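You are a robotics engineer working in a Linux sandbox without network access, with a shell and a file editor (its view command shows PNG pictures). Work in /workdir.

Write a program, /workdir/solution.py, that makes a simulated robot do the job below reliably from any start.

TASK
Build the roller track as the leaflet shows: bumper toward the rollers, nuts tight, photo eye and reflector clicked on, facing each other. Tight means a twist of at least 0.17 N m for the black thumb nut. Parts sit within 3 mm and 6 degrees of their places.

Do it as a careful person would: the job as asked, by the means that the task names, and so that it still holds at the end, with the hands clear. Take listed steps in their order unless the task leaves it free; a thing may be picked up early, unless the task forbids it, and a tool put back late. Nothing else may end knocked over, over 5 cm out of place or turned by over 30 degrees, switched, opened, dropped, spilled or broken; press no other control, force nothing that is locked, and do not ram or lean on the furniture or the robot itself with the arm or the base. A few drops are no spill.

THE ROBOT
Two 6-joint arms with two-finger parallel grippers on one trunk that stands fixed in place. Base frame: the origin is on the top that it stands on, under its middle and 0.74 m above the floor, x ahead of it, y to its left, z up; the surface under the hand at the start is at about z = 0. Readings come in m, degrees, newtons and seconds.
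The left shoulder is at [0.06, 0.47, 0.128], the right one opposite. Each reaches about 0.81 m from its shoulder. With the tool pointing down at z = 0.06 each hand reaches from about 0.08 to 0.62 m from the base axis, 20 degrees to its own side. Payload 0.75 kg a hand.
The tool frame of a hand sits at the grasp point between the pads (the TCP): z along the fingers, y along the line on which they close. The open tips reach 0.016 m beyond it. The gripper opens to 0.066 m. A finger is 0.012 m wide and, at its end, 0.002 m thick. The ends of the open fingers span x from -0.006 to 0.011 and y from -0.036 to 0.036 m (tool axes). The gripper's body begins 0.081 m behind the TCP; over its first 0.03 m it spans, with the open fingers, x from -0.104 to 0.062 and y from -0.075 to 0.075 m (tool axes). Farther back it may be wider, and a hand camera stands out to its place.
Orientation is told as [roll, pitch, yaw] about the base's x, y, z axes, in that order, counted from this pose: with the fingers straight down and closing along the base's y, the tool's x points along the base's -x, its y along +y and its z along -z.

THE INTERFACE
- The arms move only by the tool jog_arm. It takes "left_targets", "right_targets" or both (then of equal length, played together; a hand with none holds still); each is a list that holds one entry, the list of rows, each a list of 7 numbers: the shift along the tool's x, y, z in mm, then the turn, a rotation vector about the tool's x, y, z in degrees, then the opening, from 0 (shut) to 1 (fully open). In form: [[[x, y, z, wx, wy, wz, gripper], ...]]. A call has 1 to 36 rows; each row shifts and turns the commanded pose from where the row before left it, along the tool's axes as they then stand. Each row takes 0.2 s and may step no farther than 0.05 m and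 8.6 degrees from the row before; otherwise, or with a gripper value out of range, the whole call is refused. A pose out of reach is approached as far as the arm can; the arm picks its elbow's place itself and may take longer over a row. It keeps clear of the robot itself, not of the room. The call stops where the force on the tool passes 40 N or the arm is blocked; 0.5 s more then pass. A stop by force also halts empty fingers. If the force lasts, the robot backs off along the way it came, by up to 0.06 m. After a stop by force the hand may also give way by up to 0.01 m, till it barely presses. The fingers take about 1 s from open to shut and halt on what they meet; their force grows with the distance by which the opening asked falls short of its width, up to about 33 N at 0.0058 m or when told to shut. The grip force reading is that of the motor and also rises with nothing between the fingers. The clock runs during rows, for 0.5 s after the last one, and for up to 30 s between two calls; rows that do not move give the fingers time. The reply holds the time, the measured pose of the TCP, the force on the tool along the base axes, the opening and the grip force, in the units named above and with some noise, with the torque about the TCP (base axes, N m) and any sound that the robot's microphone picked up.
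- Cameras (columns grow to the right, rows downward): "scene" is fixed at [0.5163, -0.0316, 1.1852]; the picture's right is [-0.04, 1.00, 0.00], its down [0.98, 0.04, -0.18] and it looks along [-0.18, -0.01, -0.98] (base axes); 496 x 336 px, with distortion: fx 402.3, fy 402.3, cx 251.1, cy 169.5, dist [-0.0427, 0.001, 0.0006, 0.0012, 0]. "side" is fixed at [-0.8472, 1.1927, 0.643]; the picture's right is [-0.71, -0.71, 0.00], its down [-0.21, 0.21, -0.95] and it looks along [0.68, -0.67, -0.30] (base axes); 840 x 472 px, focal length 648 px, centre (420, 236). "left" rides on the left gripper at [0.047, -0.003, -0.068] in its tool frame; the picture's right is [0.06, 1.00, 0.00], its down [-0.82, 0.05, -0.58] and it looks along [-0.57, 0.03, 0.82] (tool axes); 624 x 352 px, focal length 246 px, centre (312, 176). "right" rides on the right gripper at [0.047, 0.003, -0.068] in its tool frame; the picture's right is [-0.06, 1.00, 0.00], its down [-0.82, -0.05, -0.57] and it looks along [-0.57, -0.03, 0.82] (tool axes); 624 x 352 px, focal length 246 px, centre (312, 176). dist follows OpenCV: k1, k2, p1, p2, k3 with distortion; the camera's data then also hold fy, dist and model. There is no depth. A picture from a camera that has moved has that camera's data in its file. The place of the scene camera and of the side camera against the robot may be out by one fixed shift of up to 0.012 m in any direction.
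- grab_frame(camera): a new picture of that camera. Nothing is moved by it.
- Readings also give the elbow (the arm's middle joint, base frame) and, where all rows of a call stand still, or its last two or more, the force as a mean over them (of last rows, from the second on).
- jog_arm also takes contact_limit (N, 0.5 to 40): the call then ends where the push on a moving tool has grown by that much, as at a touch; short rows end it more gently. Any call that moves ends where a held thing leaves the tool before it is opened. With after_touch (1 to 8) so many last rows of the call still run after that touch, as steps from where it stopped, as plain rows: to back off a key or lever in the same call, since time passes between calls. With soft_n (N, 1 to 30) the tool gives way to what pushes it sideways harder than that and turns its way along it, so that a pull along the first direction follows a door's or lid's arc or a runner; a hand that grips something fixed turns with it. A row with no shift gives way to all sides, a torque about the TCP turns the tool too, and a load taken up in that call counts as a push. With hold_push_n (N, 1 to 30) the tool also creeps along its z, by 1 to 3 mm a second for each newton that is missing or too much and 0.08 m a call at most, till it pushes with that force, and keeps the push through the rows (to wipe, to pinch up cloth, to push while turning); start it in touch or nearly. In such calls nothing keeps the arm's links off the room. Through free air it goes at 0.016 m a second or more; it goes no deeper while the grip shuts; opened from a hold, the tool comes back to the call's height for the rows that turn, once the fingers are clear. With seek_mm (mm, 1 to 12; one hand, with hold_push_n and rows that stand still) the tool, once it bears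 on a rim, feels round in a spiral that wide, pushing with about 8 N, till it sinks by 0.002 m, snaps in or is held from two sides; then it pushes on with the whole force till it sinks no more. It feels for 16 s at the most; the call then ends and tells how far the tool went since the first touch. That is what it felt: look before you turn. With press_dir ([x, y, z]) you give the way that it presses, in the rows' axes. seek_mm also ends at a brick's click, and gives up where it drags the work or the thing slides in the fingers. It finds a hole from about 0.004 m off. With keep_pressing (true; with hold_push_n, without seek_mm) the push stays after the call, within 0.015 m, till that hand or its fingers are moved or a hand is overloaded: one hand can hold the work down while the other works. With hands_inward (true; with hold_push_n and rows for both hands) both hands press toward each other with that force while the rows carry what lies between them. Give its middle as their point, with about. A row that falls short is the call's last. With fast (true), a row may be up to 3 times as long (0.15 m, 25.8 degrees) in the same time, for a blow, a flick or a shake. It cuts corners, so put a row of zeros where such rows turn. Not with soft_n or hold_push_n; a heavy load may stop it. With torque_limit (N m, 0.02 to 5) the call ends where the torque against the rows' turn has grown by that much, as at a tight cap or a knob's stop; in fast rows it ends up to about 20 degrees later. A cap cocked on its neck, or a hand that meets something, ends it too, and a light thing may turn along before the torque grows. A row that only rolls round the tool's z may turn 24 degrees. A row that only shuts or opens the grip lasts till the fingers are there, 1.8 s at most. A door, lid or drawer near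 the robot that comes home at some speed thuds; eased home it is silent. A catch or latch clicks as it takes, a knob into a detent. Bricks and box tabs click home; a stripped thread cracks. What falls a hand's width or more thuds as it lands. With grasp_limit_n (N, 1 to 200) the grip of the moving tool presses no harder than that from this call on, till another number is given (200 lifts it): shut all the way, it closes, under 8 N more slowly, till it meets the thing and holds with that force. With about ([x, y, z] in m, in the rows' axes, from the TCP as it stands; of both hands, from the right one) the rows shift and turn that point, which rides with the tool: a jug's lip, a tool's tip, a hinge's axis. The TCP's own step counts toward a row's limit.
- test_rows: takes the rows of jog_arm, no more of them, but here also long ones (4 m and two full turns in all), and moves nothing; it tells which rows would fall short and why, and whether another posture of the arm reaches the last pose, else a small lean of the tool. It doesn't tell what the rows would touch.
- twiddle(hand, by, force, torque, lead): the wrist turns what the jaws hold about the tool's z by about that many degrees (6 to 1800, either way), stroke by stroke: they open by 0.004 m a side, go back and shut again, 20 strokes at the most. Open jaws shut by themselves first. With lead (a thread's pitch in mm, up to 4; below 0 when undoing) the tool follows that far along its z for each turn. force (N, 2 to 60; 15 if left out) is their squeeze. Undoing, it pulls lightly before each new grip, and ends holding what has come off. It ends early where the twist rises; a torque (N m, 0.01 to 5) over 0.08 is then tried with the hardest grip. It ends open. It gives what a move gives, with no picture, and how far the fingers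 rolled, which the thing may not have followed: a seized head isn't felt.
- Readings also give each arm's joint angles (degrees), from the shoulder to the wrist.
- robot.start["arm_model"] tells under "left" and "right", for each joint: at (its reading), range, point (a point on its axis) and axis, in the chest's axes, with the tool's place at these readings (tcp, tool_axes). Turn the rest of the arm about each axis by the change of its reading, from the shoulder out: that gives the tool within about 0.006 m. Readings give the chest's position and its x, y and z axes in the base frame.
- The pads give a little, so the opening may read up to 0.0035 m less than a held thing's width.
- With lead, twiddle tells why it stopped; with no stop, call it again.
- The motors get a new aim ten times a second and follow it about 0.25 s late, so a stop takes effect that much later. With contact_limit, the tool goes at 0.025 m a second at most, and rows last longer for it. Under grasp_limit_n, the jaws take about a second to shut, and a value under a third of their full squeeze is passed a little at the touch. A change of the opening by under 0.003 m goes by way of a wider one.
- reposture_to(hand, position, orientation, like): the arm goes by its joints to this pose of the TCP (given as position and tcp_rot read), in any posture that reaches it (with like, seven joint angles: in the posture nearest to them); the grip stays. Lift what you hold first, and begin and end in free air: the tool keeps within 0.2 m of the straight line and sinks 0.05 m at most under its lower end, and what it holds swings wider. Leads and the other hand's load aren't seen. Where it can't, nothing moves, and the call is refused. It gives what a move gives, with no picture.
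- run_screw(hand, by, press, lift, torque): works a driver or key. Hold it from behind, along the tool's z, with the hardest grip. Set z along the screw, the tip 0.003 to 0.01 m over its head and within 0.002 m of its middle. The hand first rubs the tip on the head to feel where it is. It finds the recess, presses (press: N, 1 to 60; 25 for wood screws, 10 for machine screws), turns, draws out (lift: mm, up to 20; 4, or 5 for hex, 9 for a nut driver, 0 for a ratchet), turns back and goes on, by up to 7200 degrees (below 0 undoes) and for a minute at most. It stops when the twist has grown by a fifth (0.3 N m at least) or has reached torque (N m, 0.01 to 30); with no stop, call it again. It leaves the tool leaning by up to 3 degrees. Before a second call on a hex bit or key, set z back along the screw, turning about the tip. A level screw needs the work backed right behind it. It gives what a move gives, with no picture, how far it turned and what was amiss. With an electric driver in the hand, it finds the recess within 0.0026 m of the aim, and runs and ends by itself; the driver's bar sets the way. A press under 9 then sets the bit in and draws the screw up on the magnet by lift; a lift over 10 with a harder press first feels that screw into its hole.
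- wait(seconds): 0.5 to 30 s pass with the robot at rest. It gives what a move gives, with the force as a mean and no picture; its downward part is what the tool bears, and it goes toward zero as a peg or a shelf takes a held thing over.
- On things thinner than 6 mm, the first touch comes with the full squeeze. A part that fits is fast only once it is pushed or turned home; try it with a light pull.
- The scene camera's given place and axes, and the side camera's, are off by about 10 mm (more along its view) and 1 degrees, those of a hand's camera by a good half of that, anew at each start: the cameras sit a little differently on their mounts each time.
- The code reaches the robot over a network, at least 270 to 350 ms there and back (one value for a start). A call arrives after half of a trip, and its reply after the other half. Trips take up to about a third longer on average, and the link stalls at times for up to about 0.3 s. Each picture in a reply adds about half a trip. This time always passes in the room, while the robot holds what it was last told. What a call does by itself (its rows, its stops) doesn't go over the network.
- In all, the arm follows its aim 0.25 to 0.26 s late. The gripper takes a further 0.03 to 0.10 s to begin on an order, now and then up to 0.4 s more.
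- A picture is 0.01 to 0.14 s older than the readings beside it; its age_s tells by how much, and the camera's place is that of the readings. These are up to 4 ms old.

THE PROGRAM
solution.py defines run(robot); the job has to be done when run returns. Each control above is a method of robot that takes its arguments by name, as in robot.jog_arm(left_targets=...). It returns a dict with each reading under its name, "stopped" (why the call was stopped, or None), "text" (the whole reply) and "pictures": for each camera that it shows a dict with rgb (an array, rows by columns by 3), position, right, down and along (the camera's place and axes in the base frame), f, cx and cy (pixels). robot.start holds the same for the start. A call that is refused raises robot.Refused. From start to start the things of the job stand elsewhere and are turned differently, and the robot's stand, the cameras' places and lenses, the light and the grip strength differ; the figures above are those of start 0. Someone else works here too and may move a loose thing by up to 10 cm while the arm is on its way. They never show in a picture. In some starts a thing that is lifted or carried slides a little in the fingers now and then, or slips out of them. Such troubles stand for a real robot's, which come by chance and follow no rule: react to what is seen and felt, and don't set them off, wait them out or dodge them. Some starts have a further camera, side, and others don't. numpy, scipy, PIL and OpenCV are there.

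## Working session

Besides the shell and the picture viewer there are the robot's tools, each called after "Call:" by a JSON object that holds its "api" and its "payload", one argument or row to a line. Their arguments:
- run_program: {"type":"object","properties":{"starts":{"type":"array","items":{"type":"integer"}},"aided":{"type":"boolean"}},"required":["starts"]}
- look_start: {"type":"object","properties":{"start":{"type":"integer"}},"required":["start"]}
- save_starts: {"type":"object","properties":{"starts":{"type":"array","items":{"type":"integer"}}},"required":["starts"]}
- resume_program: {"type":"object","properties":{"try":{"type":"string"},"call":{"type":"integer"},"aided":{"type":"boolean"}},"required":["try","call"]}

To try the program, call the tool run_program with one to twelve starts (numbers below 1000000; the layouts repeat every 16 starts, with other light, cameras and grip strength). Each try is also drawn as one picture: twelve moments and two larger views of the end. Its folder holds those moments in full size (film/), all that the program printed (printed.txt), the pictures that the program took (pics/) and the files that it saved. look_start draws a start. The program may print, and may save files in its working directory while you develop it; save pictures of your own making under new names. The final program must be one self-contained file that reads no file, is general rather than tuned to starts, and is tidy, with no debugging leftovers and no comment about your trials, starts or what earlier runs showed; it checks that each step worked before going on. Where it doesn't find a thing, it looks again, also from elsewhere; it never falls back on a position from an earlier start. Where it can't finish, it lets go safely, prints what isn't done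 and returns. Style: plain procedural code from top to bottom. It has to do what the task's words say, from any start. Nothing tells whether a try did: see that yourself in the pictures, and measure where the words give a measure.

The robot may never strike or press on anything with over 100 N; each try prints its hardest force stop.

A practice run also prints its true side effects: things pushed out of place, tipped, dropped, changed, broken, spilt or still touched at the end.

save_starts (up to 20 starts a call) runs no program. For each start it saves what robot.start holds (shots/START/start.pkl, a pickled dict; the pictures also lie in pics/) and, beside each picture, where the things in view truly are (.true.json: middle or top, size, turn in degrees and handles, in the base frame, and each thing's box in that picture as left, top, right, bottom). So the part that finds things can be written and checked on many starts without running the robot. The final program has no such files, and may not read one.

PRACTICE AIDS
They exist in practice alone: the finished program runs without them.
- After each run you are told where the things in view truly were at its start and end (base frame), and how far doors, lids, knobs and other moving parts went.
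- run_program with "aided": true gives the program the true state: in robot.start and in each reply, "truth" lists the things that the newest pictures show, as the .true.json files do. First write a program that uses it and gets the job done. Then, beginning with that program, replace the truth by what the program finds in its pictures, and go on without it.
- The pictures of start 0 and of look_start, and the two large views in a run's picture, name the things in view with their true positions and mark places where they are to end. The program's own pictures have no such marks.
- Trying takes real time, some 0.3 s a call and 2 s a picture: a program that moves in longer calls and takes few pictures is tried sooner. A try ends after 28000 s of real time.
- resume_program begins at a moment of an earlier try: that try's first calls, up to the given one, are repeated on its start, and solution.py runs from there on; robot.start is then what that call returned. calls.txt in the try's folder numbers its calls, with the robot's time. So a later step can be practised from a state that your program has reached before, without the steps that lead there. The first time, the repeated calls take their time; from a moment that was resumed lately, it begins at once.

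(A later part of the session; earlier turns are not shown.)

View /workdir/v/a.png

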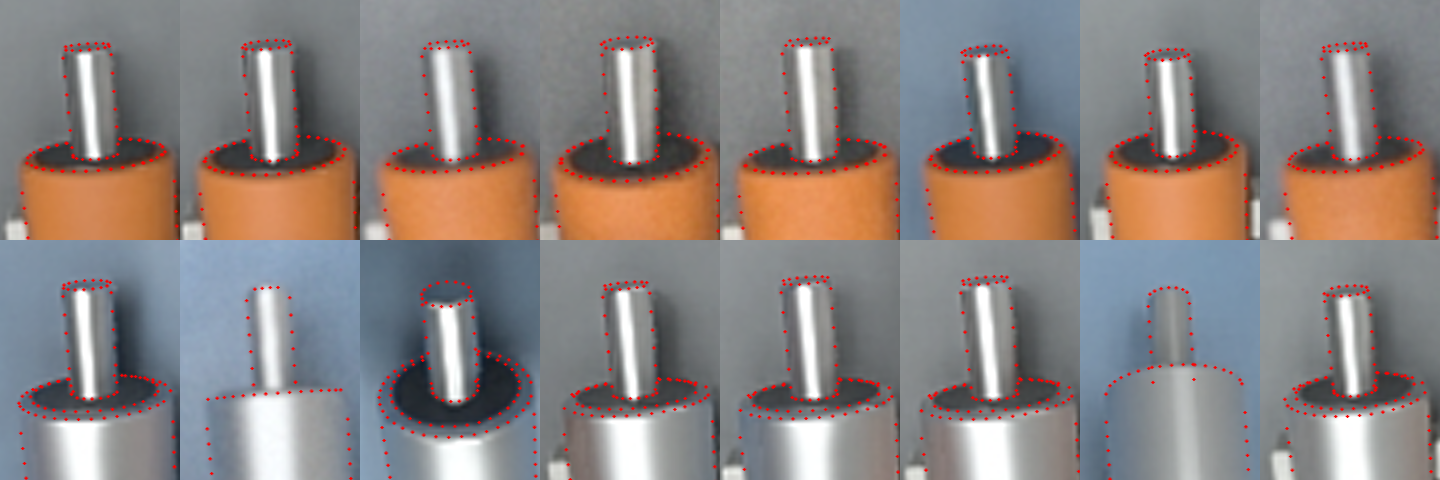

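```bash
cd /workdir && ls && wc -l src/*.py && cat src/a_geo.py src/b_shapes.py
```

```text
dev
pics
runs
shots
solution.py
src
src_021
start0
tools
v
  168 src/a_geo.py
   55 src/b_shapes.py
  227 src/c_see.py
  243 src/d_arm.py
  279 src/e_plan.py
  120 src/f_move.py
  371 src/g_find.py
  380 src/h_work.py
 1843 total
"""Builds the roller track: strips, rollers, end stop, guide rails, nuts, photo eye and reflector.

Lengths are in mm and poses are 4 x 4 matrices. The readings of the arms are degrees off, so every
grip and every fit is aimed by matching the edges of a model of the part to a hand camera's picture.
"""
import functools

import cv2
import numpy as np
from scipy.spatial import ConvexHull
from scipy.spatial.transform import Rotation

cv2.setNumThreads(1)
X, Y, Z = np.eye(3)


# ---------------------------------------------------------------- poses

def pose(shift=(0, 0, 0), turn=(0, 0, 0)):
    """Pose from a shift and a rotation vector in degrees."""
    T = np.eye(4)
    T[:3, :3] = cv2.Rodrigues(np.radians(np.array(turn, float)))[0]
    T[:3, 3] = shift
    return T


def step(v):
    return pose(v[:3], v[3:])


def unstep(T):
    return np.r_[T[:3, 3], np.degrees(Rotation.from_matrix(T[:3, :3]).as_rotvec())]


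def frame(x, z, origin):
    """Pose with the given z axis, and with its x axis as near to x as can be."""
    z = unit(z)
    y = unit(np.cross(z, x))
    T = np.eye(4)
    T[:3] = np.c_[np.cross(y, z), y, z, origin]
    return T


def inv(T):
    return np.linalg.inv(T)


def adjoint(T):
    """Takes small steps from the frame of T to the frame that T is given in."""
    R = T[:3, :3]
    return np.block([[R, np.radians(np.cross(T[:3, 3], R.T).T)], [0 * R, R]])


def carry(T, points):
    return np.asarray(points, float) @ T[:3, :3].T + T[:3, 3]


def norm(v):
    return np.sqrt(np.einsum('...i,...i', v, v))


def unit(v):
    return np.asarray(v, float) / (norm(v)[..., None] + 1e-12)


def angle(a, b):
    return np.degrees(np.arccos(np.clip(unit(a) @ unit(b), -1, 1)))


def heading(v):
    return np.degrees(np.arctan2(v[1], v[0]))


def shifted(T, by):
    return pose(by) @ T


def turned(T, turn, about):
    return pose(about, turn) @ pose(-np.asarray(about, float)) @ T


def spin(axis, degrees):
    return pose(turn=np.asarray(axis) * degrees)


def loose(T, about, mm, degrees):
    """A spread for track: likely shifts along and turns about the axes of the frame that T is given in."""
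    sizes = np.diag(np.r_[np.ones(3) * mm, np.ones(3) * degrees])
    return adjoint(inv(T) @ pose(carry(T, about))) @ sizes


# ---------------------------------------------------------------- shapes
# A shape holds points on its edges (place, tangent and the normals of the two faces that meet there),
# tubes, whose outline depends on the view, and convex solids, which hide what lies behind them.

def solid(corners):
    """Its first point is its middle, and the second the corner farthest from there."""
    middle = np.mean(corners, axis=0)
    corners = np.array([middle, *sorted(corners, key=lambda corner: -norm(corner - middle))])
    planes = np.unique(ConvexHull(corners).equations.round(4), axis=0)
    return dict(edges=[], tubes=[], solids=[(corners, planes)])


def edge(a, b, n1, n2, gap=2.0):
    a, b = np.array(a, float), np.array(b, float)
    count = max(1, int(norm(b - a) / gap + 0.37))
    places = a + np.outer((np.arange(count) + 0.5) / count, b - a)
    return dict(edges=[np.c_[places, np.tile(np.r_[unit(b - a), n1, n2], (count, 1))]], tubes=[], solids=[])


def join(*shapes):
    return {key: [item for shape in shapes for item in shape[key]] for key in ('edges', 'tubes', 'solids')}


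def moved(shape, T):
    R = T[:3, :3]
    return dict(edges=[np.c_[carry(T, e[:, :3]), (e[:, 3:].reshape(-1, 3) @ R.T).reshape(-1, 9)] for e in shape['edges']],
                tubes=[(carry(T, a), carry(T, b), r) for a, b, r in shape['tubes']],
                solids=[(carry(T, corners), planes @ inv(T)) for corners, planes in shape['solids']])


def prism(profile, y0, y1, foot=True):
    """Edges of a profile, given counterclockwise in x and z, drawn out along y."""
    points = [np.array([x, 0.0, z]) for x, z in profile]
    sides = list(zip(points, points[1:] + points[:1]))
    normals = [unit(np.cross(Y, b - a)) for a, b in sides]
    pieces = []
    for i, (a, b) in enumerate(sides):
        if foot or normals[i][2] > -0.9:
            pieces += [edge(a + y * Y, b + y * Y, normals[i], side * Y) for y, side in ((y0, -1), (y1, 1))]
        if foot or min(normals[i][2], normals[i - 1][2]) > -0.9:
            pieces.append(edge(a + y0 * Y, a + y1 * Y, normals[i], normals[i - 1]))
    return join(*pieces)


def block(xs, ys, zs):
    return solid([(x, y, z) for x in xs for y in ys for z in zs])


def box(xs, ys, zs, foot=True):
    (x0, x1), (y0, y1), (z0, z1) = sorted(xs), sorted(ys), sorted(zs)
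    return join(prism([(x0, z0), (x1, z0), (x1, z1), (x0, z1)], y0, y1, foot), block(xs, ys, zs))


def ring(x, y, z, radius, up=1, outer=1):
    turn = np.linspace(0, 2 * np.pi, int(8 + 3.3 * radius), endpoint=False)
    out = np.c_[np.cos(turn), np.sin(turn), 0 * turn]
    points = np.c_[[x, y, z] + radius * out, np.cross(Z, out), np.tile(up * Z, (len(out), 1)), out if outer else 0 * out]
    return dict(edges=[points], tubes=[], solids=[])


def cylinder(x, y, radius, z0, z1, foot=True):
    turn = np.linspace(0, 2 * np.pi, 12, endpoint=False)
    body = solid([(x + radius * np.cos(t), y + radius * np.sin(t), z) for t in turn for z in (z0, z1)])
    body['tubes'] = [(np.array([x, y, z0], float), np.array([x, y, z1], float), radius)]
    return join(body, ring(x, y, z1, radius), *([ring(x, y, z0, radius, -1)] if foot else []))


def cloud(shape, gap=3.0):
    """Points on the surfaces of a shape's solids."""
    points = []
    for corners, _ in shape['solids']:
        for a, b, c in corners[ConvexHull(corners).simplices]:
            count = int(max(norm(b - a), norm(c - a), norm(c - b)) / gap) + 1
            u, v = np.mgrid[:count + 1, :count + 1].reshape(2, -1, 1) / count
            points.append((a + u * (b - a) + v * (c - a))[(u + v)[:, 0] < 1.001])
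    points = np.vstack(points)
    return points[np.unique((points * 1.3 / gap).round(), axis=0, return_index=True)[1]]


def fingers(opening):
    """The fingers and the gripper's front in the tool's frame."""
    blade = [(8.4, 0, 16), (-1.2, 0, 16), (8.4, 1.9, 16), (-1.2, 1.9, 16), (-32, 8.6, -68), (-32, 38, -68),
             (19.5, 25.6, -38.8), (18.5, 5.6, -38.8), (19.5, 38, -68), (18.5, 8.6, -68)]
    root = [(x, y, z) for x, z in ((15, -37), (22, -44), (26, -49), (27.5, -54), (27, -75), (15, -75)) for y in (6, 36)]
    return join(*(solid([(x, side * (opening / 2 + y), z) for x, y, z in part]) for part in (blade, root) for side in (-1, 1)))


def finger_edges(opening):
    lines = [((8.4, 0, 16), (-1.2, 0, 16), 0.8), ((-1.2, 0, 16), (-25.7, 6.8, -50.8), 2), ((8.4, 1.9, 16), (19.5, 25.6, -38.8), 2)]
    return join(*(edge(*[(x, side * (opening / 2 + y), z) for x, y, z in (a, b)], X, -Z, gap) for a, b, gap in lines for side in (-1, 1)))


def bed_shape():
    """The origin lies on the table amid the four studs, and x points to the end stop."""
    pieces = [box((-150, 176.7), (-75.3, 75.3), (0.3, 9.4))]
    for side in (-1, 1):
        post = [(151, 59), (158.3, 59), (158.3, 68.7), (165.5, 68.7), (165.5, 59), (172.8, 59), (172.8, 74.8), (151, 74.8)]
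        pieces += [box((-142.4, 142.4), (58 * side, 72 * side), (9.4, 18.1), False),
                   box((28, 56), (75.3 * side, 109 * side), (0.3, 9)),
                   cylinder(42, 97 * side, 7, 9, 36.7), cylinder(42, 97 * side, 3.75, 36.7, 45.5),
                   cylinder(-105, 65 * side, 2.7, 18, 66), cylinder(105, 65 * side, 2.7, 18, 66),
                   moved(prism([(x, y * side) for x, y in post[::side]], -42, -9.4), pose(turn=(-90, 0, 0))),
                   block((151, 158.3), (59 * side, 74.8 * side), (9, 42)), block((165.5, 172.8), (59 * side, 74.8 * side), (9, 42)),
                   block((158.3, 165.5), (68.7 * side, 74.8 * side), (9, 42))]
    return join(*pieces)


def strip_shape():
    notches = 35 * (np.arange(8) - 3.5)
    profile = [(-142.5, 0), (142.5, 0), (142.5, 20)]
    for x in notches[::-1]:
        profile += [(x + 5.5, 20), (x + 3.7, 18), (x + 3.7, 9), (x - 3.7, 9), (x - 3.7, 18), (x - 5.5, 20)]
    teeth = zip(np.r_[-142.5, notches + 3.7], np.r_[notches - 3.7, 142.5])
    return join(prism(profile + [(-142.5, 20)], -7, 7), block((-142.5, 142.5), (-7, 7), (0, 9)),
                *(solid([(x, y, z) for x, z in ((a, 9), (b, 9), (a, 18), (b, 18), (a + 1.8, 20), (b - 1.8, 20)) for y in (-7, 7)]) for a, b in teeth),
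                *(ring(x, 0, z, 3.3, up, 0) for x in (-105, 105) for z, up in ((0, -1), (20, 1))))


ALONG_X = pose(turn=(0, 90, 0))
TRAY = 8
BED = bed_shape()
STRIP = strip_shape()
RAIL = join(box((-142.5, 142.5), (-7, 7), (0, 12)), *(ring(x, 0, z, 3.3, up, 0) for x in (-105, 105) for z, up in ((0, -1), (12, 1))))
ROLLER = join(moved(cylinder(0, 0, 10, -54, 54), ALONG_X), *(moved(cylinder(0, 0, 3, 54, 69, False), pose(turn=(0, a, 0))) for a in (90, -90)))
STOP = join(box((-68, 68), (-3, 3), (0, 52)), box((-40, 40), (3, 9), (33.2, 47)))
NUT = join(cylinder(0, 0, 11.3, 4, 12.8), ring(0, 0, 12.8, 3.2, 1, 0), cylinder(0, 0, 8.7, 0, 4), ring(0, 0, 0, 3.2, -1, 0))
SOCKET = ring(0, 0, 0, 4.2, -1, 0)
EYE = join(box((-9.6, 9.6), (-12.7, 12.7), (0, 33.5)), SOCKET, moved(cylinder(0, 0, 6.7, 9.6, 13), pose((0, 0, 24.4)) @ ALONG_X))
REFLECTOR = join(box((-7.6, 7.6), (-14.6, 14.6), (0, 35.4)), SOCKET, box((7.6, 9.5), (-13.6, 13.6), (12.9, 35.2)))
LEAFLET = moved(box((0, 1.5), (-210, 210), (0, 300)), pose(turn=(0, 32, 0)))
BODY = join(block((-30, 30), (-79, 79), (-115, -74)), block((-35, 35), (-40, 40), (-215, -115)), block((30, 64), (-16, 16), (-112, -58)),
            solid([(x, y, z) for x, z in ((-30, -100), (-100, -82), (-135, -115), (-135, -160), (-30, -160)) for y in (-28, 28)]))
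```

```bash
cd /workdir && cat src/c_see.py && cat dev/rolfit.py
```

```text
# ---------------------------------------------------------------- matching shapes to pictures

def prepare(raw):
    """A picture without distortion, with its camera's pose as read and its edge strengths."""
    rgb = np.ascontiguousarray(raw['rgb'])
    f, centre = raw['f'], np.array([raw['cx'], raw['cy']]) - 0.5
    if 'dist' in raw:
        given = np.array([[f, 0, centre[0]], [0, raw['fy'], centre[1]], [0, 0, 1]])
        rgb = cv2.undistort(rgb, given, np.array(raw['dist'], float), None, np.array([[f, 0, centre[0]], [0, f, centre[1]], [0, 0, 1]]))
    tone = cv2.GaussianBlur(np.sqrt(rgb.astype(np.float32) + 4), (0, 0), 0.6)
    du, dv = (cv2.Sobel(tone, cv2.CV_32F, a, 1 - a, ksize=3, scale=1 / 8) for a in (1, 0))
    grain = max(0.02, float(np.median(norm(du))))
    read = frame(np.array(raw['right'], float), np.array(raw['along'], float), np.array(raw['position']) * 1000)
    du, dv = du / grain, dv / grain
    return dict(rgb=rgb, f=f, centre=centre, read=read, pose=read, ridges=ridges(du, dv), du=(32 * du).astype(np.int16), dv=(32 * dv).astype(np.int16))


def project(pic, points):
    """Pixels of points given in the camera's frame."""
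    return pic['centre'] + pic['f'] * points[..., :2] / np.maximum(points[..., 2:], 1)


def sample(image, pixels):
    count = pixels.size // 2
    padded = np.zeros((count // 100 + 1, 100, 2), np.float32)
    padded.reshape(-1, 2)[:count] = pixels.reshape(-1, 2)
    values = cv2.remap(image, padded, None, cv2.INTER_LINEAR).reshape(-1, *image.shape[2:])
    return values[:count].reshape(pixels.shape[:-1] + image.shape[2:])


def hidden(eye, points, solids, margin=0.0):
    """Which points lie behind or in one of the solids, as seen from the eye."""
    rays = points - eye
    length = norm(rays)
    rays = rays / length[:, None]
    out = np.zeros(len(points), bool)
    middles, farthest = np.reshape([corners[:2] for corners, _ in solids], (-1, 2, 3)).transpose(1, 0, 2) - eye
    passing = (middles @ rays.T) ** 2 > (norm(middles) ** 2 - (norm(farthest - middles) + 3) ** 2)[:, None]
    for k in np.flatnonzero(passing.any(1)):
        planes, near = solids[k][1], np.flatnonzero(passing[k] & ~out)
        slope = planes[:, :3] @ rays[near].T + 1e-9
        cross = -(planes[:, :3] @ eye + planes[:, 3] - margin)[:, None] / slope
        enter = np.where(slope < 0, cross, 0).max(0)
        leave = np.where(slope > 0, cross, np.inf).min(0)
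        out[near] = enter < np.minimum(leave, length[near])
    return out


def outline(pic, shape, T, others=(), gap=2.5):
    """Points and tangents, in the shape's frame, of the edges that the picture shows when the shape is at T."""
    view = inv(pic['pose']) @ T
    eye = inv(view)[:3, 3]
    edges = np.vstack(shape['edges'])
    sight = unit(eye - edges[:, :3])
    facing = np.maximum((sight * edges[:, 6:9]).sum(1), (sight * edges[:, 9:]).sum(1))
    found = [edges[(facing > 0.03) & (np.abs((sight * edges[:, 3:6]).sum(1)) < 0.97), :6]]
    for a, b, radius in shape['tubes']:
        axis = unit(b - a)
        out = eye - a - axis * ((eye - a) @ axis)
        if norm(out) > 2 * radius:
            near = radius / norm(out)
            for side in (-1, 1):
                rim = radius * (near * unit(out) + side * np.sqrt(1 - near ** 2) * np.cross(axis, unit(out)))
                found.append(edge(a + rim, b + rim, Z, Z)['edges'][0][:, :6])
    found = np.vstack(found)
    seen = carry(view, found[:, :3])
    pixels = project(pic, seen)
    ahead = project(pic, seen + found[:, 3:] @ view[:3, :3].T) - pixels
    keep = (seen[:, 2] > 20) & (pixels > 3).all(1) & (pixels < np.array(pic['rgb'].shape[1::-1]) - 4).all(1)
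    spacing = norm(ahead) * 2 / gap
    keep &= (np.arange(len(found)) * 0.618) % 1 < spacing
    found = found[keep]
    points = carry(T, found[:, :3])
    eye = pic['pose'][:3, 3]
    keep = ~hidden(eye, points, moved(dict(shape, edges=[], tubes=[]), T)['solids'] + list(others), -0.3)
    keep &= ~hidden(np.zeros(3), carry(inv(pic['pose']), points), pic.get('fingers', ()), pic.get('margin', 0.6))
    return found[keep]


def linearise(pic, T, found):
    """Pixels and normals of edge points, and how the pixels move with a small step of the shape in its own frame."""
    view = inv(pic['pose']) @ T
    R = view[:3, :3]
    seen = carry(view, found[:, :3])
    pixels = project(pic, seen)
    lens = np.zeros((len(seen), 2, 3))
    lens[:, 0, 0] = lens[:, 1, 1] = 1
    lens[:, :, 2] = -seen[:, :2] / seen[:, 2:]
    lens = (lens * (pic['f'] / seen[:, 2])[:, None, None]) @ R
    tangent = unit(np.einsum('nij,nj->ni', lens, found[:, 3:]))
    moves = np.concatenate([lens, np.radians(np.cross(found[:, None, :3], lens))], 2)
    return pixels, tangent[:, ::-1] * [1, -1], moves


def ridges(du, dv):
    """The pixels that lie on edges: column, row, exact place as a complex number, and direction of the normal."""
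    uu, uv, vv = (cv2.GaussianBlur(np.einsum('ijk,ijk->ij', a, b), (3, 3), 0) for a, b in ((du, du), (du, dv), (dv, dv)))
    strength = np.sqrt(np.einsum('ijk,ijk->ij', du, du) + np.einsum('ijk,ijk->ij', dv, dv))
    v, u = np.nonzero(strength > 4)
    turn, top = 0.5 * np.arctan2(2 * uv[v, u], uu[v, u] - vv[v, u]), strength[v, u]
    before, after = (sample(strength, np.c_[u + k * np.cos(turn), v + k * np.sin(turn)]) for k in (-1, 1))
    exact = u + 1j * v + np.exp(1j * turn) * 0.5 * (before - after) / np.minimum(before - 2 * top + after, -1e-6)
    return [column[(top >= before) & (top > after)] for column in (u, v, exact.astype(np.complex64), turn)]


def edge_field(pic, low, high, directions):
    """For each of these twelfths of a half turn, and each pixel in a window: the nearest edge pixel that has such a normal."""
    u, v, exact, turn = pic['ridges']
    inside = (u >= low[0]) & (u < high[0]) & (v >= low[1]) & (v < high[1])
    u, v, exact, turn = u[inside] - low[0], v[inside] - low[1], exact[inside] - complex(*low), turn[inside]
    field = np.full((len(directions), high[1] - low[1], high[0] - low[0]), -1e3, np.complex64)
    for layer, k in zip(field, directions):
        mine = np.cos(2 * (turn - k * np.pi / 12)) > 0.83
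        if mine.any():
            blank = np.ones(layer.shape, np.uint8)
            blank[v[mine], u[mine]] = 0
            layer[:] = exact[mine][cv2.distanceTransformWithLabels(blank, cv2.DIST_L2, 3, labelType=cv2.DIST_LABEL_PIXEL)[1] - 1]
    return field


def telling(normals, moves, spread):
    """Weights that let the few points which alone fix some direction count as much as the many on long edges."""
    J = np.einsum('ni,nij->nj', normals, moves) @ spread
    share = np.ones(len(J))
    for _ in range(3):
        share = np.sqrt(share * ((J @ np.linalg.inv((J.T * share) @ J / len(J) + 0.3 * np.eye(J.shape[1]))) * J).sum(1) + 1e-9)
        share = np.minimum(share / share.mean(), 4)
    return share / share.mean()


def search(pic, pixels, normals, moves, spread, tries):
    """Likely steps of the shape, best first: many random steps within the spread are each drawn to the nearest edges."""
    share = telling(normals, moves, spread).cumsum()
    pick = np.searchsorted(share, (np.arange(150) + 0.5) / 150 * share[-1])
    pixels, normals, moves = pixels[pick], normals[pick] @ [1, 1j], moves[pick] @ spread
    low, high = np.clip([(pixels - 3 * norm(moves)).min(0) - 8, (pixels + 3 * norm(moves)).max(0) + 8], 0, pic['rgb'].shape[1::-1]).astype(int)
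    directions, layer = np.unique((np.angle(normals) * 12 / np.pi).round() % 12, return_inverse=True)
    field = edge_field(pic, low, high, directions)
    height, width = field.shape[1:]
    layer = layer * height * width
    moves = (moves[:, 0] + 1j * moves[:, 1]).astype(np.complex64)
    pixels, normals = ((pixels - low) @ [1, 1j]).astype(np.complex64), normals.astype(np.complex64).conj()
    J = (moves * normals[:, None]).real
    free = J.shape[1]
    pairs = (J[:, :, None] * J[:, None, :]).reshape(len(J), -1)
    wide = float(np.sqrt((J ** 2).sum(1).mean()))
    steps = np.random.default_rng(0).normal(size=(int(np.clip(40 * wide, 60, 900)), free)).astype(np.float32) * 1.2
    steps[0] = 0
    for soft in (5, 4, 3, 3, 2, 2, 1.5, 1.5, 1, 1, 1):
        soft = min(soft, max(1, 0.6 * wide))
        at = pixels + steps @ moves.T
        way = field.ravel()[layer + (at.imag + 0.5).astype(int).clip(0, height - 1) * width + (at.real + 0.5).astype(int).clip(0, width - 1)] - at
        near = 1 / (1 + (way.real ** 2 + way.imag ** 2) / (2 * soft * soft))
        merit = near.mean(1) - 0.003 * (steps ** 2).sum(1)
        order = np.argsort(-merit)[:max(60, int(0.75 * len(steps)))]
        steps, trust, way = steps[order], near[order] ** 2 / (soft * soft), (way[order] * normals).real
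        told = (trust @ pairs).reshape(-1, free, free) + np.eye(free, dtype=np.float32)
        steps = steps + np.float32(1.3) * np.linalg.solve(told, ((trust * way) @ J - steps)[..., None])[..., 0]
    chosen = steps[:1]
    for candidate in steps:
        if len(chosen) < tries and np.abs((chosen - candidate) @ J.T).max(1).min() > 1.5:
            chosen = np.vstack([chosen, candidate])
    return chosen @ spread.T


def nearest_edges(pic, pixels, normals, reach):
    """For each point, the way along its normal to the most likely edge, and how clear that edge is."""
    ways = np.arange(-reach - 1, reach + 1.1, 0.5)
    line = pixels[:, None] + normals[:, None] * ways[:, None]
    du, dv = sample(pic['du'], line) / 32, sample(pic['dv'], line) / 32
    nu, nv = normals[:, 0, None, None], normals[:, 1, None, None]
    across, along = norm(du * nu + dv * nv), norm(du * nv - dv * nu)
    clear = across ** 2 / (across ** 2 + 25) * (across ** 2 / (across ** 2 + along ** 2 + 1e-6)) ** 3
    peak = (across[:, 2:-2] >= across[:, 1:-3]) & (across[:, 2:-2] > across[:, 3:-1])
    best = (peak * clear[:, 2:-2] * np.exp(-(ways[2:-2] / reach) ** 2 * 1.5)).argmax(1) + 2
    rows = np.arange(len(best))
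    before, top, after = (across[rows, best + k] for k in (-2, 0, 2))
    way = ways[best] + np.clip(0.5 * (before - after) / np.minimum(before - 2 * top + after, -1e-6), -0.5, 0.5)
    return way, clear[rows, best] * peak[rows, best - 2]


def settle(pic, T, found, origin, spread):
    """Refines a pose on the nearest edges. Gives it with the share of its outline that shows, and what the picture tells."""
    weight = np.linalg.inv(spread @ spread.T + 1e-6 * np.eye(6))
    for reach in (2.5, 2, 1.5):
        pixels, normals, moves = linearise(pic, T, found)
        way, clear = nearest_edges(pic, pixels, normals, reach)
        J = np.einsum('ni,nij->nj', normals, moves)
        off, change = unstep(inv(origin) @ T), np.zeros(6)
        for _ in range(3):
            trust = clear / (1 + ((way - J @ change) / (0.4 * reach)) ** 2) ** 2 * min(1, 150 / len(J))
            told = (J.T * trust) @ J
            change = np.linalg.solve(told + weight, (J.T * trust) @ way - weight @ off)
        T = T @ step(change)
    off = off + change
    match = float(np.mean(telling(normals, moves, spread) * clear * np.exp(-((way - J @ change) / 0.9) ** 2)))
    seen = off + np.linalg.solve(told + 1e-6 * np.eye(6), (J.T * trust) @ (way - J @ change))
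    return dict(pose=T, match=match, merit=match - 0.003 * off @ weight @ off, told=told, seen=seen, count=len(found))


def track(pic, shape, T, spread, others=(), tries=3, origin=None):
    """Matches a shape to a picture, near the pose T. The columns of spread are the likely steps in the shape's frame."""
    best = dict(pose=T, match=0.0, merit=-1.0, told=np.zeros((6, 6)), seen=np.zeros(6), count=0)
    found = outline(pic, shape, T, others)
    if len(found) < 8:
        return best
    for start in search(pic, *linearise(pic, T, found), spread, tries):
        start = T @ step(start)
        shown = outline(pic, shape, start, others)
        if len(shown) >= 8:
            best = max(best, settle(pic, start, shown, *(origin or (T, spread))), key=lambda fit: fit['merit'])
    return best


def hunt(pic, shape, T, spread, others=()):
    """Like track, but starts from several poses where the spread covers many pixels."""
    found = outline(pic, shape, T, others)
    wide = np.sqrt(((linearise(pic, T, found)[2] @ spread) ** 2).sum((1, 2)).mean()) if len(found) else 0
    if wide < 12:
        return track(pic, shape, T, spread, others)
    starts = np.random.default_rng(1).normal(size=(min(int(wide / 3), 12), 6)) * 0.6
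    starts[0] = 0
    fits = [track(pic, shape, T @ step(spread @ start), 0.6 * spread, others, 3, (T, spread)) for start in starts]
    best = max(fits, key=lambda fit: fit['merit'])
    return max(best, track(pic, shape, best['pose'], spread * 5 / wide, others, 3, (T, spread)), key=lambda fit: fit['merit'])
exec(open('/workdir/tools/dv.py').read())
def make(p):
    half=join(ring(0,0,p['L'],p['Rr']),ring(0,0,p['Lc'],p['Rc'],1,0),cylinder(0,0,p['r'],p['Lc'],p['P'],False),ring(0,0,p['Lc'],p['r'],1,0))
    body=cylinder(0,0,p['R'],-53,53); body['edges']=[]
    return join(moved(body,ALONG_X),*(moved(half,pose(turn=(0,a,0))) for a in (90,-90)))
for name,LST in (('orange',[('58',82),('58',88),('59',130),('54',42),('54',48),('66',81),('66',87),('59',143),('59',137),('59',150)]),('steel',[('58',66),('59',118),('66',41),('58',47),('58',53),('58',60),('58',72),('66',55),('66',61),('66',74),('62',41),('54',86),('54',80)])):
    pics=[];Ts=[]
    for run,no in LST:
        r=pickle.load(open(f'runs/021_start{run}/p{no:03d}.pkl','rb')); p=prepare(r['raw']); p['pose']=r['pose']; p['fingers']=moved(fingers(r['opening']),inv(r['mount']))['solids']
        pics.append(p); Ts.append(r['pose']@r['fits'][0]['view'])
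    P=dict(R=10,Rr=9.8,L=54.5,Lc=55.4,Rc=8.3,r=3,P=69)
    for it in range(3):
        S=make(P); Ts=[track(p,S,T,np.diag([2,.5,3,.1,2,.3]))['pose'] for p,T in zip(pics,Ts)]
        P,Ts=shapefit(make,P,pics,Ts,fixed=('P',),iters=5,sig=1)
    print(name,'pitch in cam dir',np.round([np.degrees(T[2,0])*np.sign(carry(inv(T),p['pose'][:3,3])[0]) for p,T in zip(pics,Ts)],1),'z',np.round([T[2,3] for T in Ts],1))
    ims=[]
    for p,T in list(zip(pics,Ts))[:8]:
        im=draw(p,[(make(P),T)],4); x=60*np.sign(carry(inv(T),p['pose'][:3,3])[0]); u,v=(project(p,carry(inv(p['pose'])@T,x*X))*4).astype(int)+200; im=np.pad(im,((200,200),(200,200),(0,0))); ims.append(im[v-120:v+120,u-90:u+90])
    globals()[name]=ims
sheet('v/a.png',orange+steel,8)
```

```bash
cd /workdir && cat src/d_arm.py
```

```text
# ---------------------------------------------------------------- the arms and what is known of them

HANDS = ('left', 'right')
SHOULDER = dict(left=np.array([60, 470, 128.0]), right=np.array([60, -470, 128.0]))
MOUNT = dict(left=frame([0.0597, 0.9982, 0], [-0.5735, 0.0342, 0.8185], [47.1, -2.86, -69.3]),
             right=frame([-0.0597, 0.9982, 0], [-0.5735, -0.0342, 0.8185], [46.8, 2.8, -67.9]))
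AXES = (Z, Y, Y, Z, Y, Z)
CORNERS = np.array([(0, 0, 0), (64, 0, -85), *((x, y * side, z) for x, y, z in ((0, 79, -95), (-135, 28, -115), (-135, 28, -160)) for side in (-1, 1))])
SLACK = np.array([0.17, 0.64, 0.46, 0.12, 0.2, 0.15])   # friction lets each joint rest about this many degrees from its aim
SHAKE = np.array([0.1, 0.17, 0.2, 0.14, 0.19, 0.17])    # and each move ends about this far off
LOCAL = np.array([0.4, 0.4, 0.4, 0.12, 0.12, 0.12])     # what offsets of the joints leave unexplained
ERRORS = dict(left=slice(0, 15), right=slice(15, 30))   # of each arm: six joint offsets, a shift of its base, a local error
arms = {}
world = {}


class Setback(Exception):
    """A step did not go as planned and has to be taken up again."""


def joints(hand, T):
    """Waist, shoulder, elbow and the three wrist joints, for one pose or many."""
    wrist = T[..., :3, 3] - 199.8 * T[..., :3, 2] - SHOULDER[hand]
    waist = np.arctan2(wrist[..., 1], wrist[..., 0])
    bend = np.arccos(np.clip((norm(wrist) ** 2 - 306 ** 2 - 300 ** 2) / (2 * 306 * 300), -1, 1))
    lift = np.arctan2(norm(wrist[..., :2]), wrist[..., 2]) - np.arctan2(300 * np.sin(bend), 306 + 300 * np.cos(bend))
    across = np.stack([-np.sin(waist), np.cos(waist), 0 * waist], -1)
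    forearm = np.stack([np.sin(lift + bend) * np.cos(waist), np.sin(lift + bend) * np.sin(waist), np.cos(lift + bend)], -1)
    R = np.stack([np.cross(across, forearm), across, forearm], -2) @ T[..., :3, :3]
    return np.degrees(np.stack([waist, lift, bend, np.arctan2(R[..., 1, 2], R[..., 0, 2]), np.arccos(np.clip(R[..., 2, 2], -1, 1)),
                                np.arctan2(R[..., 2, 1], -R[..., 2, 0])], -1))


def links(hand, angles):
    """The pose behind each joint's link. The last is the tool's."""
    poses = [pose(SHOULDER[hand])]
    for axis, turn, length in zip(AXES, angles, (0, 306, 300, 0, 0, 199.8)):
        poses.append(poses[-1] @ pose(turn=axis * turn) @ pose(length * Z))
    return poses


def jacobian(hand, angles):
    """The step, in the base frame, that a degree of each joint gives the tool."""
    return np.transpose([adjoint(T) @ np.r_[0, 0, 0, axis] for T, axis in zip(links(hand, angles), AXES)])


def true_pose(hand, read):
    error = world['errors'][ERRORS[hand]]
    return shifted(links(hand, joints(hand, read) + error[:6])[-1], error[6:9]) @ step(error[9:])


def joints_for(hand, T):
    """The joint readings at which the tool truly is at T."""
    error = world['errors'][ERRORS[hand]]
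    return joints(hand, shifted(T @ inv(step(error[9:])), -error[6:9])) - error[:6]


def tool(hand):
    return true_pose(hand, arms[hand]['read'])


def strain(hand, T):
    """Zero for an easy pose, growing toward the limits of the joints, and endless beyond them or close to the arm's own foot."""
    angles = joints_for(hand, T)
    left = np.minimum(angles - [-160, -85, 20, -100, 15, -168], [160, 78, 158, 100, 122, 168] - angles)
    corners = CORNERS @ np.swapaxes(T[..., :3, :3], -1, -2) + T[..., None, :3, 3] - SHOULDER[hand]
    cramped = ((norm(corners[..., :2]) < 100) & (corners[..., 2] < 120)).any(-1)
    return np.where(cramped | (left.min(-1) < 0), np.inf, (np.maximum(0, 1 - left / [10, 10, 30, 40, 12, 30]) ** 2).sum(-1))


def note(reply):
    for hand in HANDS:
        if hand + '_position' in reply:
            read = pose(np.array(reply[hand + '_position']) * 1000)
            read[:3, :3] = Rotation.from_euler('xyz', reply[hand + '_tcp_rot'], degrees=True).as_matrix() * [-1, 1, -1]
            arms[hand].update(read=read, opening=reply[hand + '_opening'] * 1000, force=np.array(reply[hand + '_ft_force']))
    world['heard'] += ''.join(reply['text'].split('heard:')[1:])
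    return reply


def held(hand):
    return next((thing for thing in world['things'] if thing['on'] == hand), None)


def lose(thing, why):
    world['lost'] = middle(thing)
    if thing['on'] in HANDS or over_bed(middle(thing)):
        world['strays'].add(thing['kind'])
    world['things'] = [t for t in world['things'] if t is not thing]
    raise Setback(f"the {thing['kind']} {why}")


def play(hand, aims, grip=None, **options):
    """Sends the aims as rows. Gives the reply to the last call."""
    arm = arms[hand]
    arm['grip'] = arm['grip'] if grip is None else float(np.clip(grip / 66, 0, 1))
    for first in range(0, len(aims), 36):
        part = aims[first:first + 36]
        rows = [unstep(inv(a) @ b).round(4).tolist() + [arm['grip']] for a, b in zip([arm['aim']] + part, part)]
        reply = note(world['robot'].jog_arm(**{hand + '_targets': [rows]}, **options))
        arm['aim'] = part[-1]
        if reply['stopped']:
            lose_aim(hand)
            break
    for thing in filter(None, map(held, HANDS)):
        if arms[thing['on']]['opening'] < thing['width'] - 5:
            lose(thing, 'slipped out of the fingers')
    if reply['stopped'] and 'torque_limit' not in options:
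        raise Setback(reply['stopped'])
    return reply


def lose_aim(hand):
    """After a stop, the aim is only known to be near the tool."""
    arm = arms[hand]
    spread = jacobian(hand, joints(hand, arm['read'])) * (SLACK + 0.5)
    arm['aim'] = arm['read']
    arm['lag_doubt'][:6] = arm['lag_doubt'][:, :6] = 0
    arm['lag_doubt'][:6, :6] = spread @ spread.T


def sag_and_slack(hand, angles):
    """How far each joint sags from its aim, and how far friction holds it from there. The shoulder's grow with its load."""
    upper, fore = np.sin(np.radians(np.cumsum(angles[1:3])))
    load = max(0.77 * upper + 0.5 * fore, 0.1)
    return np.array([0, 1.17 * load - 0.14, 0.45 * fore, 0, 0, 0]) + arms[hand]['sag'], (SLACK + np.eye(6)[1] * 0.66 * (load - 0.67)) * arms[hand]['slack']


def learn_lag(hand, miss, lead, swept):
    """Shares out what the joints missed by among the aim itself, their sag hereabouts, and their friction."""
    arm = arms[hand]
    kept = np.r_[np.ones(6), np.full(6, np.exp(-swept / 30 - 0.03)), np.ones(6)]
    doubt = arm['lag_doubt'] * np.outer(kept, kept) + np.diag((1 - kept ** 2) * np.tile(SHAKE, 3) ** 2)
    J = jacobian(hand, joints(hand, arm['read']))
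    doubt[:6, :6] += (J * np.maximum(np.abs(miss) - 1, 0.01) ** 2) @ J.T
    H = np.c_[inv(J), np.eye(6), -np.diag(lead)]
    gain = doubt @ H.T @ inv(H @ doubt @ H.T + np.diag(SHAKE ** 2))
    change = gain @ miss
    arm.update(aim=links(hand, joints(hand, arm['aim']) + inv(J) @ change[:6])[-1], sag=arm['sag'] * kept[6] + change[6:12],
               slack=(arm['slack'] + change[12:]).clip(0.6, 1.5), lag_doubt=doubt - gain @ H @ doubt)


def spaced(poses, mm, degrees):
    """Poses along the straight legs between the given ones, in steps no longer than these."""
    out = []
    for a, b in zip(poses, poses[1:]):
        leg = unstep(inv(a) @ b)
        count = int(max(norm(leg[:3]) / mm, norm(leg[3:]) / degrees)) + 1
        out += [a @ step(leg * (k + 1) / count) for k in range(count)]
    return out


def follow(hand, path, grip=None, mm=45.0, free=True, **options):
    """Moves the tool through true poses. Each joint's aim leads by what its friction takes, and makes up for its sag."""
    arm = arms[hand]
    first = at = joints(hand, arm['read'])
    lead, aims = np.zeros(6), [arm['aim']]
    for T in spaced([tool(hand)] + path, mm * 0.8, 6.5):
        wanted = joints_for(hand, T)
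        sag, slack = sag_and_slack(hand, wanted)
        lead = (lead + (wanted - at) * slack / SHAKE).clip(-slack, slack)
        at = wanted
        aims.append(links(hand, wanted + lead - sag)[-1])
    reply = play(hand, spaced(aims, 49, 8.5), grip, **options)
    if 'out of reach' in reply['text'] and norm(tool(hand)[:3, 3] - path[-1][:3, 3]) > 10:
        raise Setback(f'the {hand} arm does not get there')
    if free:
        learn_lag(hand, joints(hand, arm['read']) - at, lead, np.abs(at - first).max())
    return reply


def hold_at(hand, T, mm, high, points):
    """Brings the tool to T, until these points of the tool are that near to their places, sideways and in height."""
    for ease in (1, 1, 1, 1.25, 1.5, 1.75, 2, 2.5):
        off = np.reshape(carry(tool(hand), points) - carry(T, points), (-1, 3))
        if norm(off[:, :2]).max() < mm * ease and np.abs(off[:, 2]).max() < high * ease:
            return
        follow(hand, [T])
    raise Setback(f'the {hand} hand does not come to its place')


def within_reach(hand, T):
    """The pose, drawn toward the shoulder as far as is needed."""
    wrist = T[:3, 3] - 199.8 * T[:3, 2] - SHOULDER[hand]
    out = norm(wrist[:2])
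    return shifted(T, np.r_[wrist[:2] / out * min(0, np.sqrt(max(590 ** 2 - wrist[2] ** 2, 0)) - out), 0])


def look(hand):
    """A picture from a hand's camera, with the best guess of where it was taken."""
    arm, local = arms[hand], slice(ERRORS[hand].stop - 6, ERRORS[hand].stop)
    pic = prepare(world['robot'].grab_frame(camera=hand)['pictures'][hand])
    arm['read'] = pic['read'] @ inv(MOUNT[hand])
    way = unstep(inv(arm['looked']) @ arm['read'])
    kept = np.ones(33)
    kept[local] = np.exp(-norm(way[:3]) / 150 - norm(way[3:]) / 40)
    world['errors'] = world['errors'] * kept
    world['doubt'] = world['doubt'] * np.outer(kept, kept)
    world['doubt'][local, local] += np.diag((1 - kept[local] ** 2) * LOCAL ** 2)
    arm['looked'] = arm['read']
    pic.update(hand=hand, pose=tool(hand) @ arm['mount'], fingers=moved(fingers(arm['opening']), inv(arm['mount']))['solids'])
    return pic


def find_mount(hand, pic):
    """Where the camera truly sits, from the fingers in its picture."""
    pic = dict(pic, pose=MOUNT[hand], fingers=())
    fits = [track(pic, finger_edges(arms[hand]['opening']), pose(z * Z), np.diag([4, 3, 3, 0.4, 0.4, 0.4])) for z in range(-15, 16, 5)]
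    best = max(fits, key=lambda fit: fit['match'])
    arms[hand]['mount'] = inv(best['pose']) @ MOUNT[hand]
    return best['match']


def sight_bed(pic):
    """Matches the bed to a hand's picture, and learns from it where the bed is and how the arm's readings err."""
    hand, bed = pic['hand'], world['bed']
    angles = joints(hand, arms[hand]['read']) + world['errors'][ERRORS[hand]][:6]
    H = np.zeros((6, 33))
    H[:, ERRORS[hand]] = -adjoint(inv(bed)) @ np.c_[jacobian(hand, angles), np.eye(6)[:, :3], adjoint(tool(hand))]
    H[[0, 1, 5], [30, 31, 32]] = 1
    spread = np.linalg.cholesky(H @ world['doubt'] @ H.T)
    fit = hunt(pic, built(), bed, 1.5 * spread, blocking(pic, [t for t in world['things'] if not part_of_frame(t)], False))
    if fit['match'] > 0.3:
        world['doubt'] = np.linalg.inv(np.linalg.inv(world['doubt']) + H.T @ fit['told'] @ H)
        change = world['doubt'] @ H.T @ fit['told'] @ fit['seen']
        world['errors'] = world['errors'] + np.r_[change[:30], 0, 0, 0]
        world['bed'] = bed @ pose((change[30], change[31], 0), change[32] * Z)
        pic['pose'] = tool(hand) @ arms[hand]['mount']
    return fit


def begin(robot):
    arm_doubt = np.r_[1, 0.6, 0.6, 3, 2.2, 2.2, 6, 4, 1.5, LOCAL]
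    world.update(robot=robot, bed=pose(-999 * Z), errors=np.zeros(33), doubt=np.diag(np.r_[arm_doubt, arm_doubt, 10, 10, 1.5] ** 2), heard='',
                 things=[], pegs=[], bare=False, surveys=0, lost=None, strays=set(), misses=[], bad_grips=[])
    for hand in HANDS:
        arms[hand] = dict(grip=1.0, mount=MOUNT[hand], sag=np.zeros(6), slack=np.ones(6), lag_doubt=np.diag(np.r_[np.zeros(6), SHAKE, np.full(6, 0.2)] ** 2))
    note(robot.start)
    for hand in HANDS:
        lose_aim(hand)
        arms[hand]['looked'] = arms[hand]['read']
```

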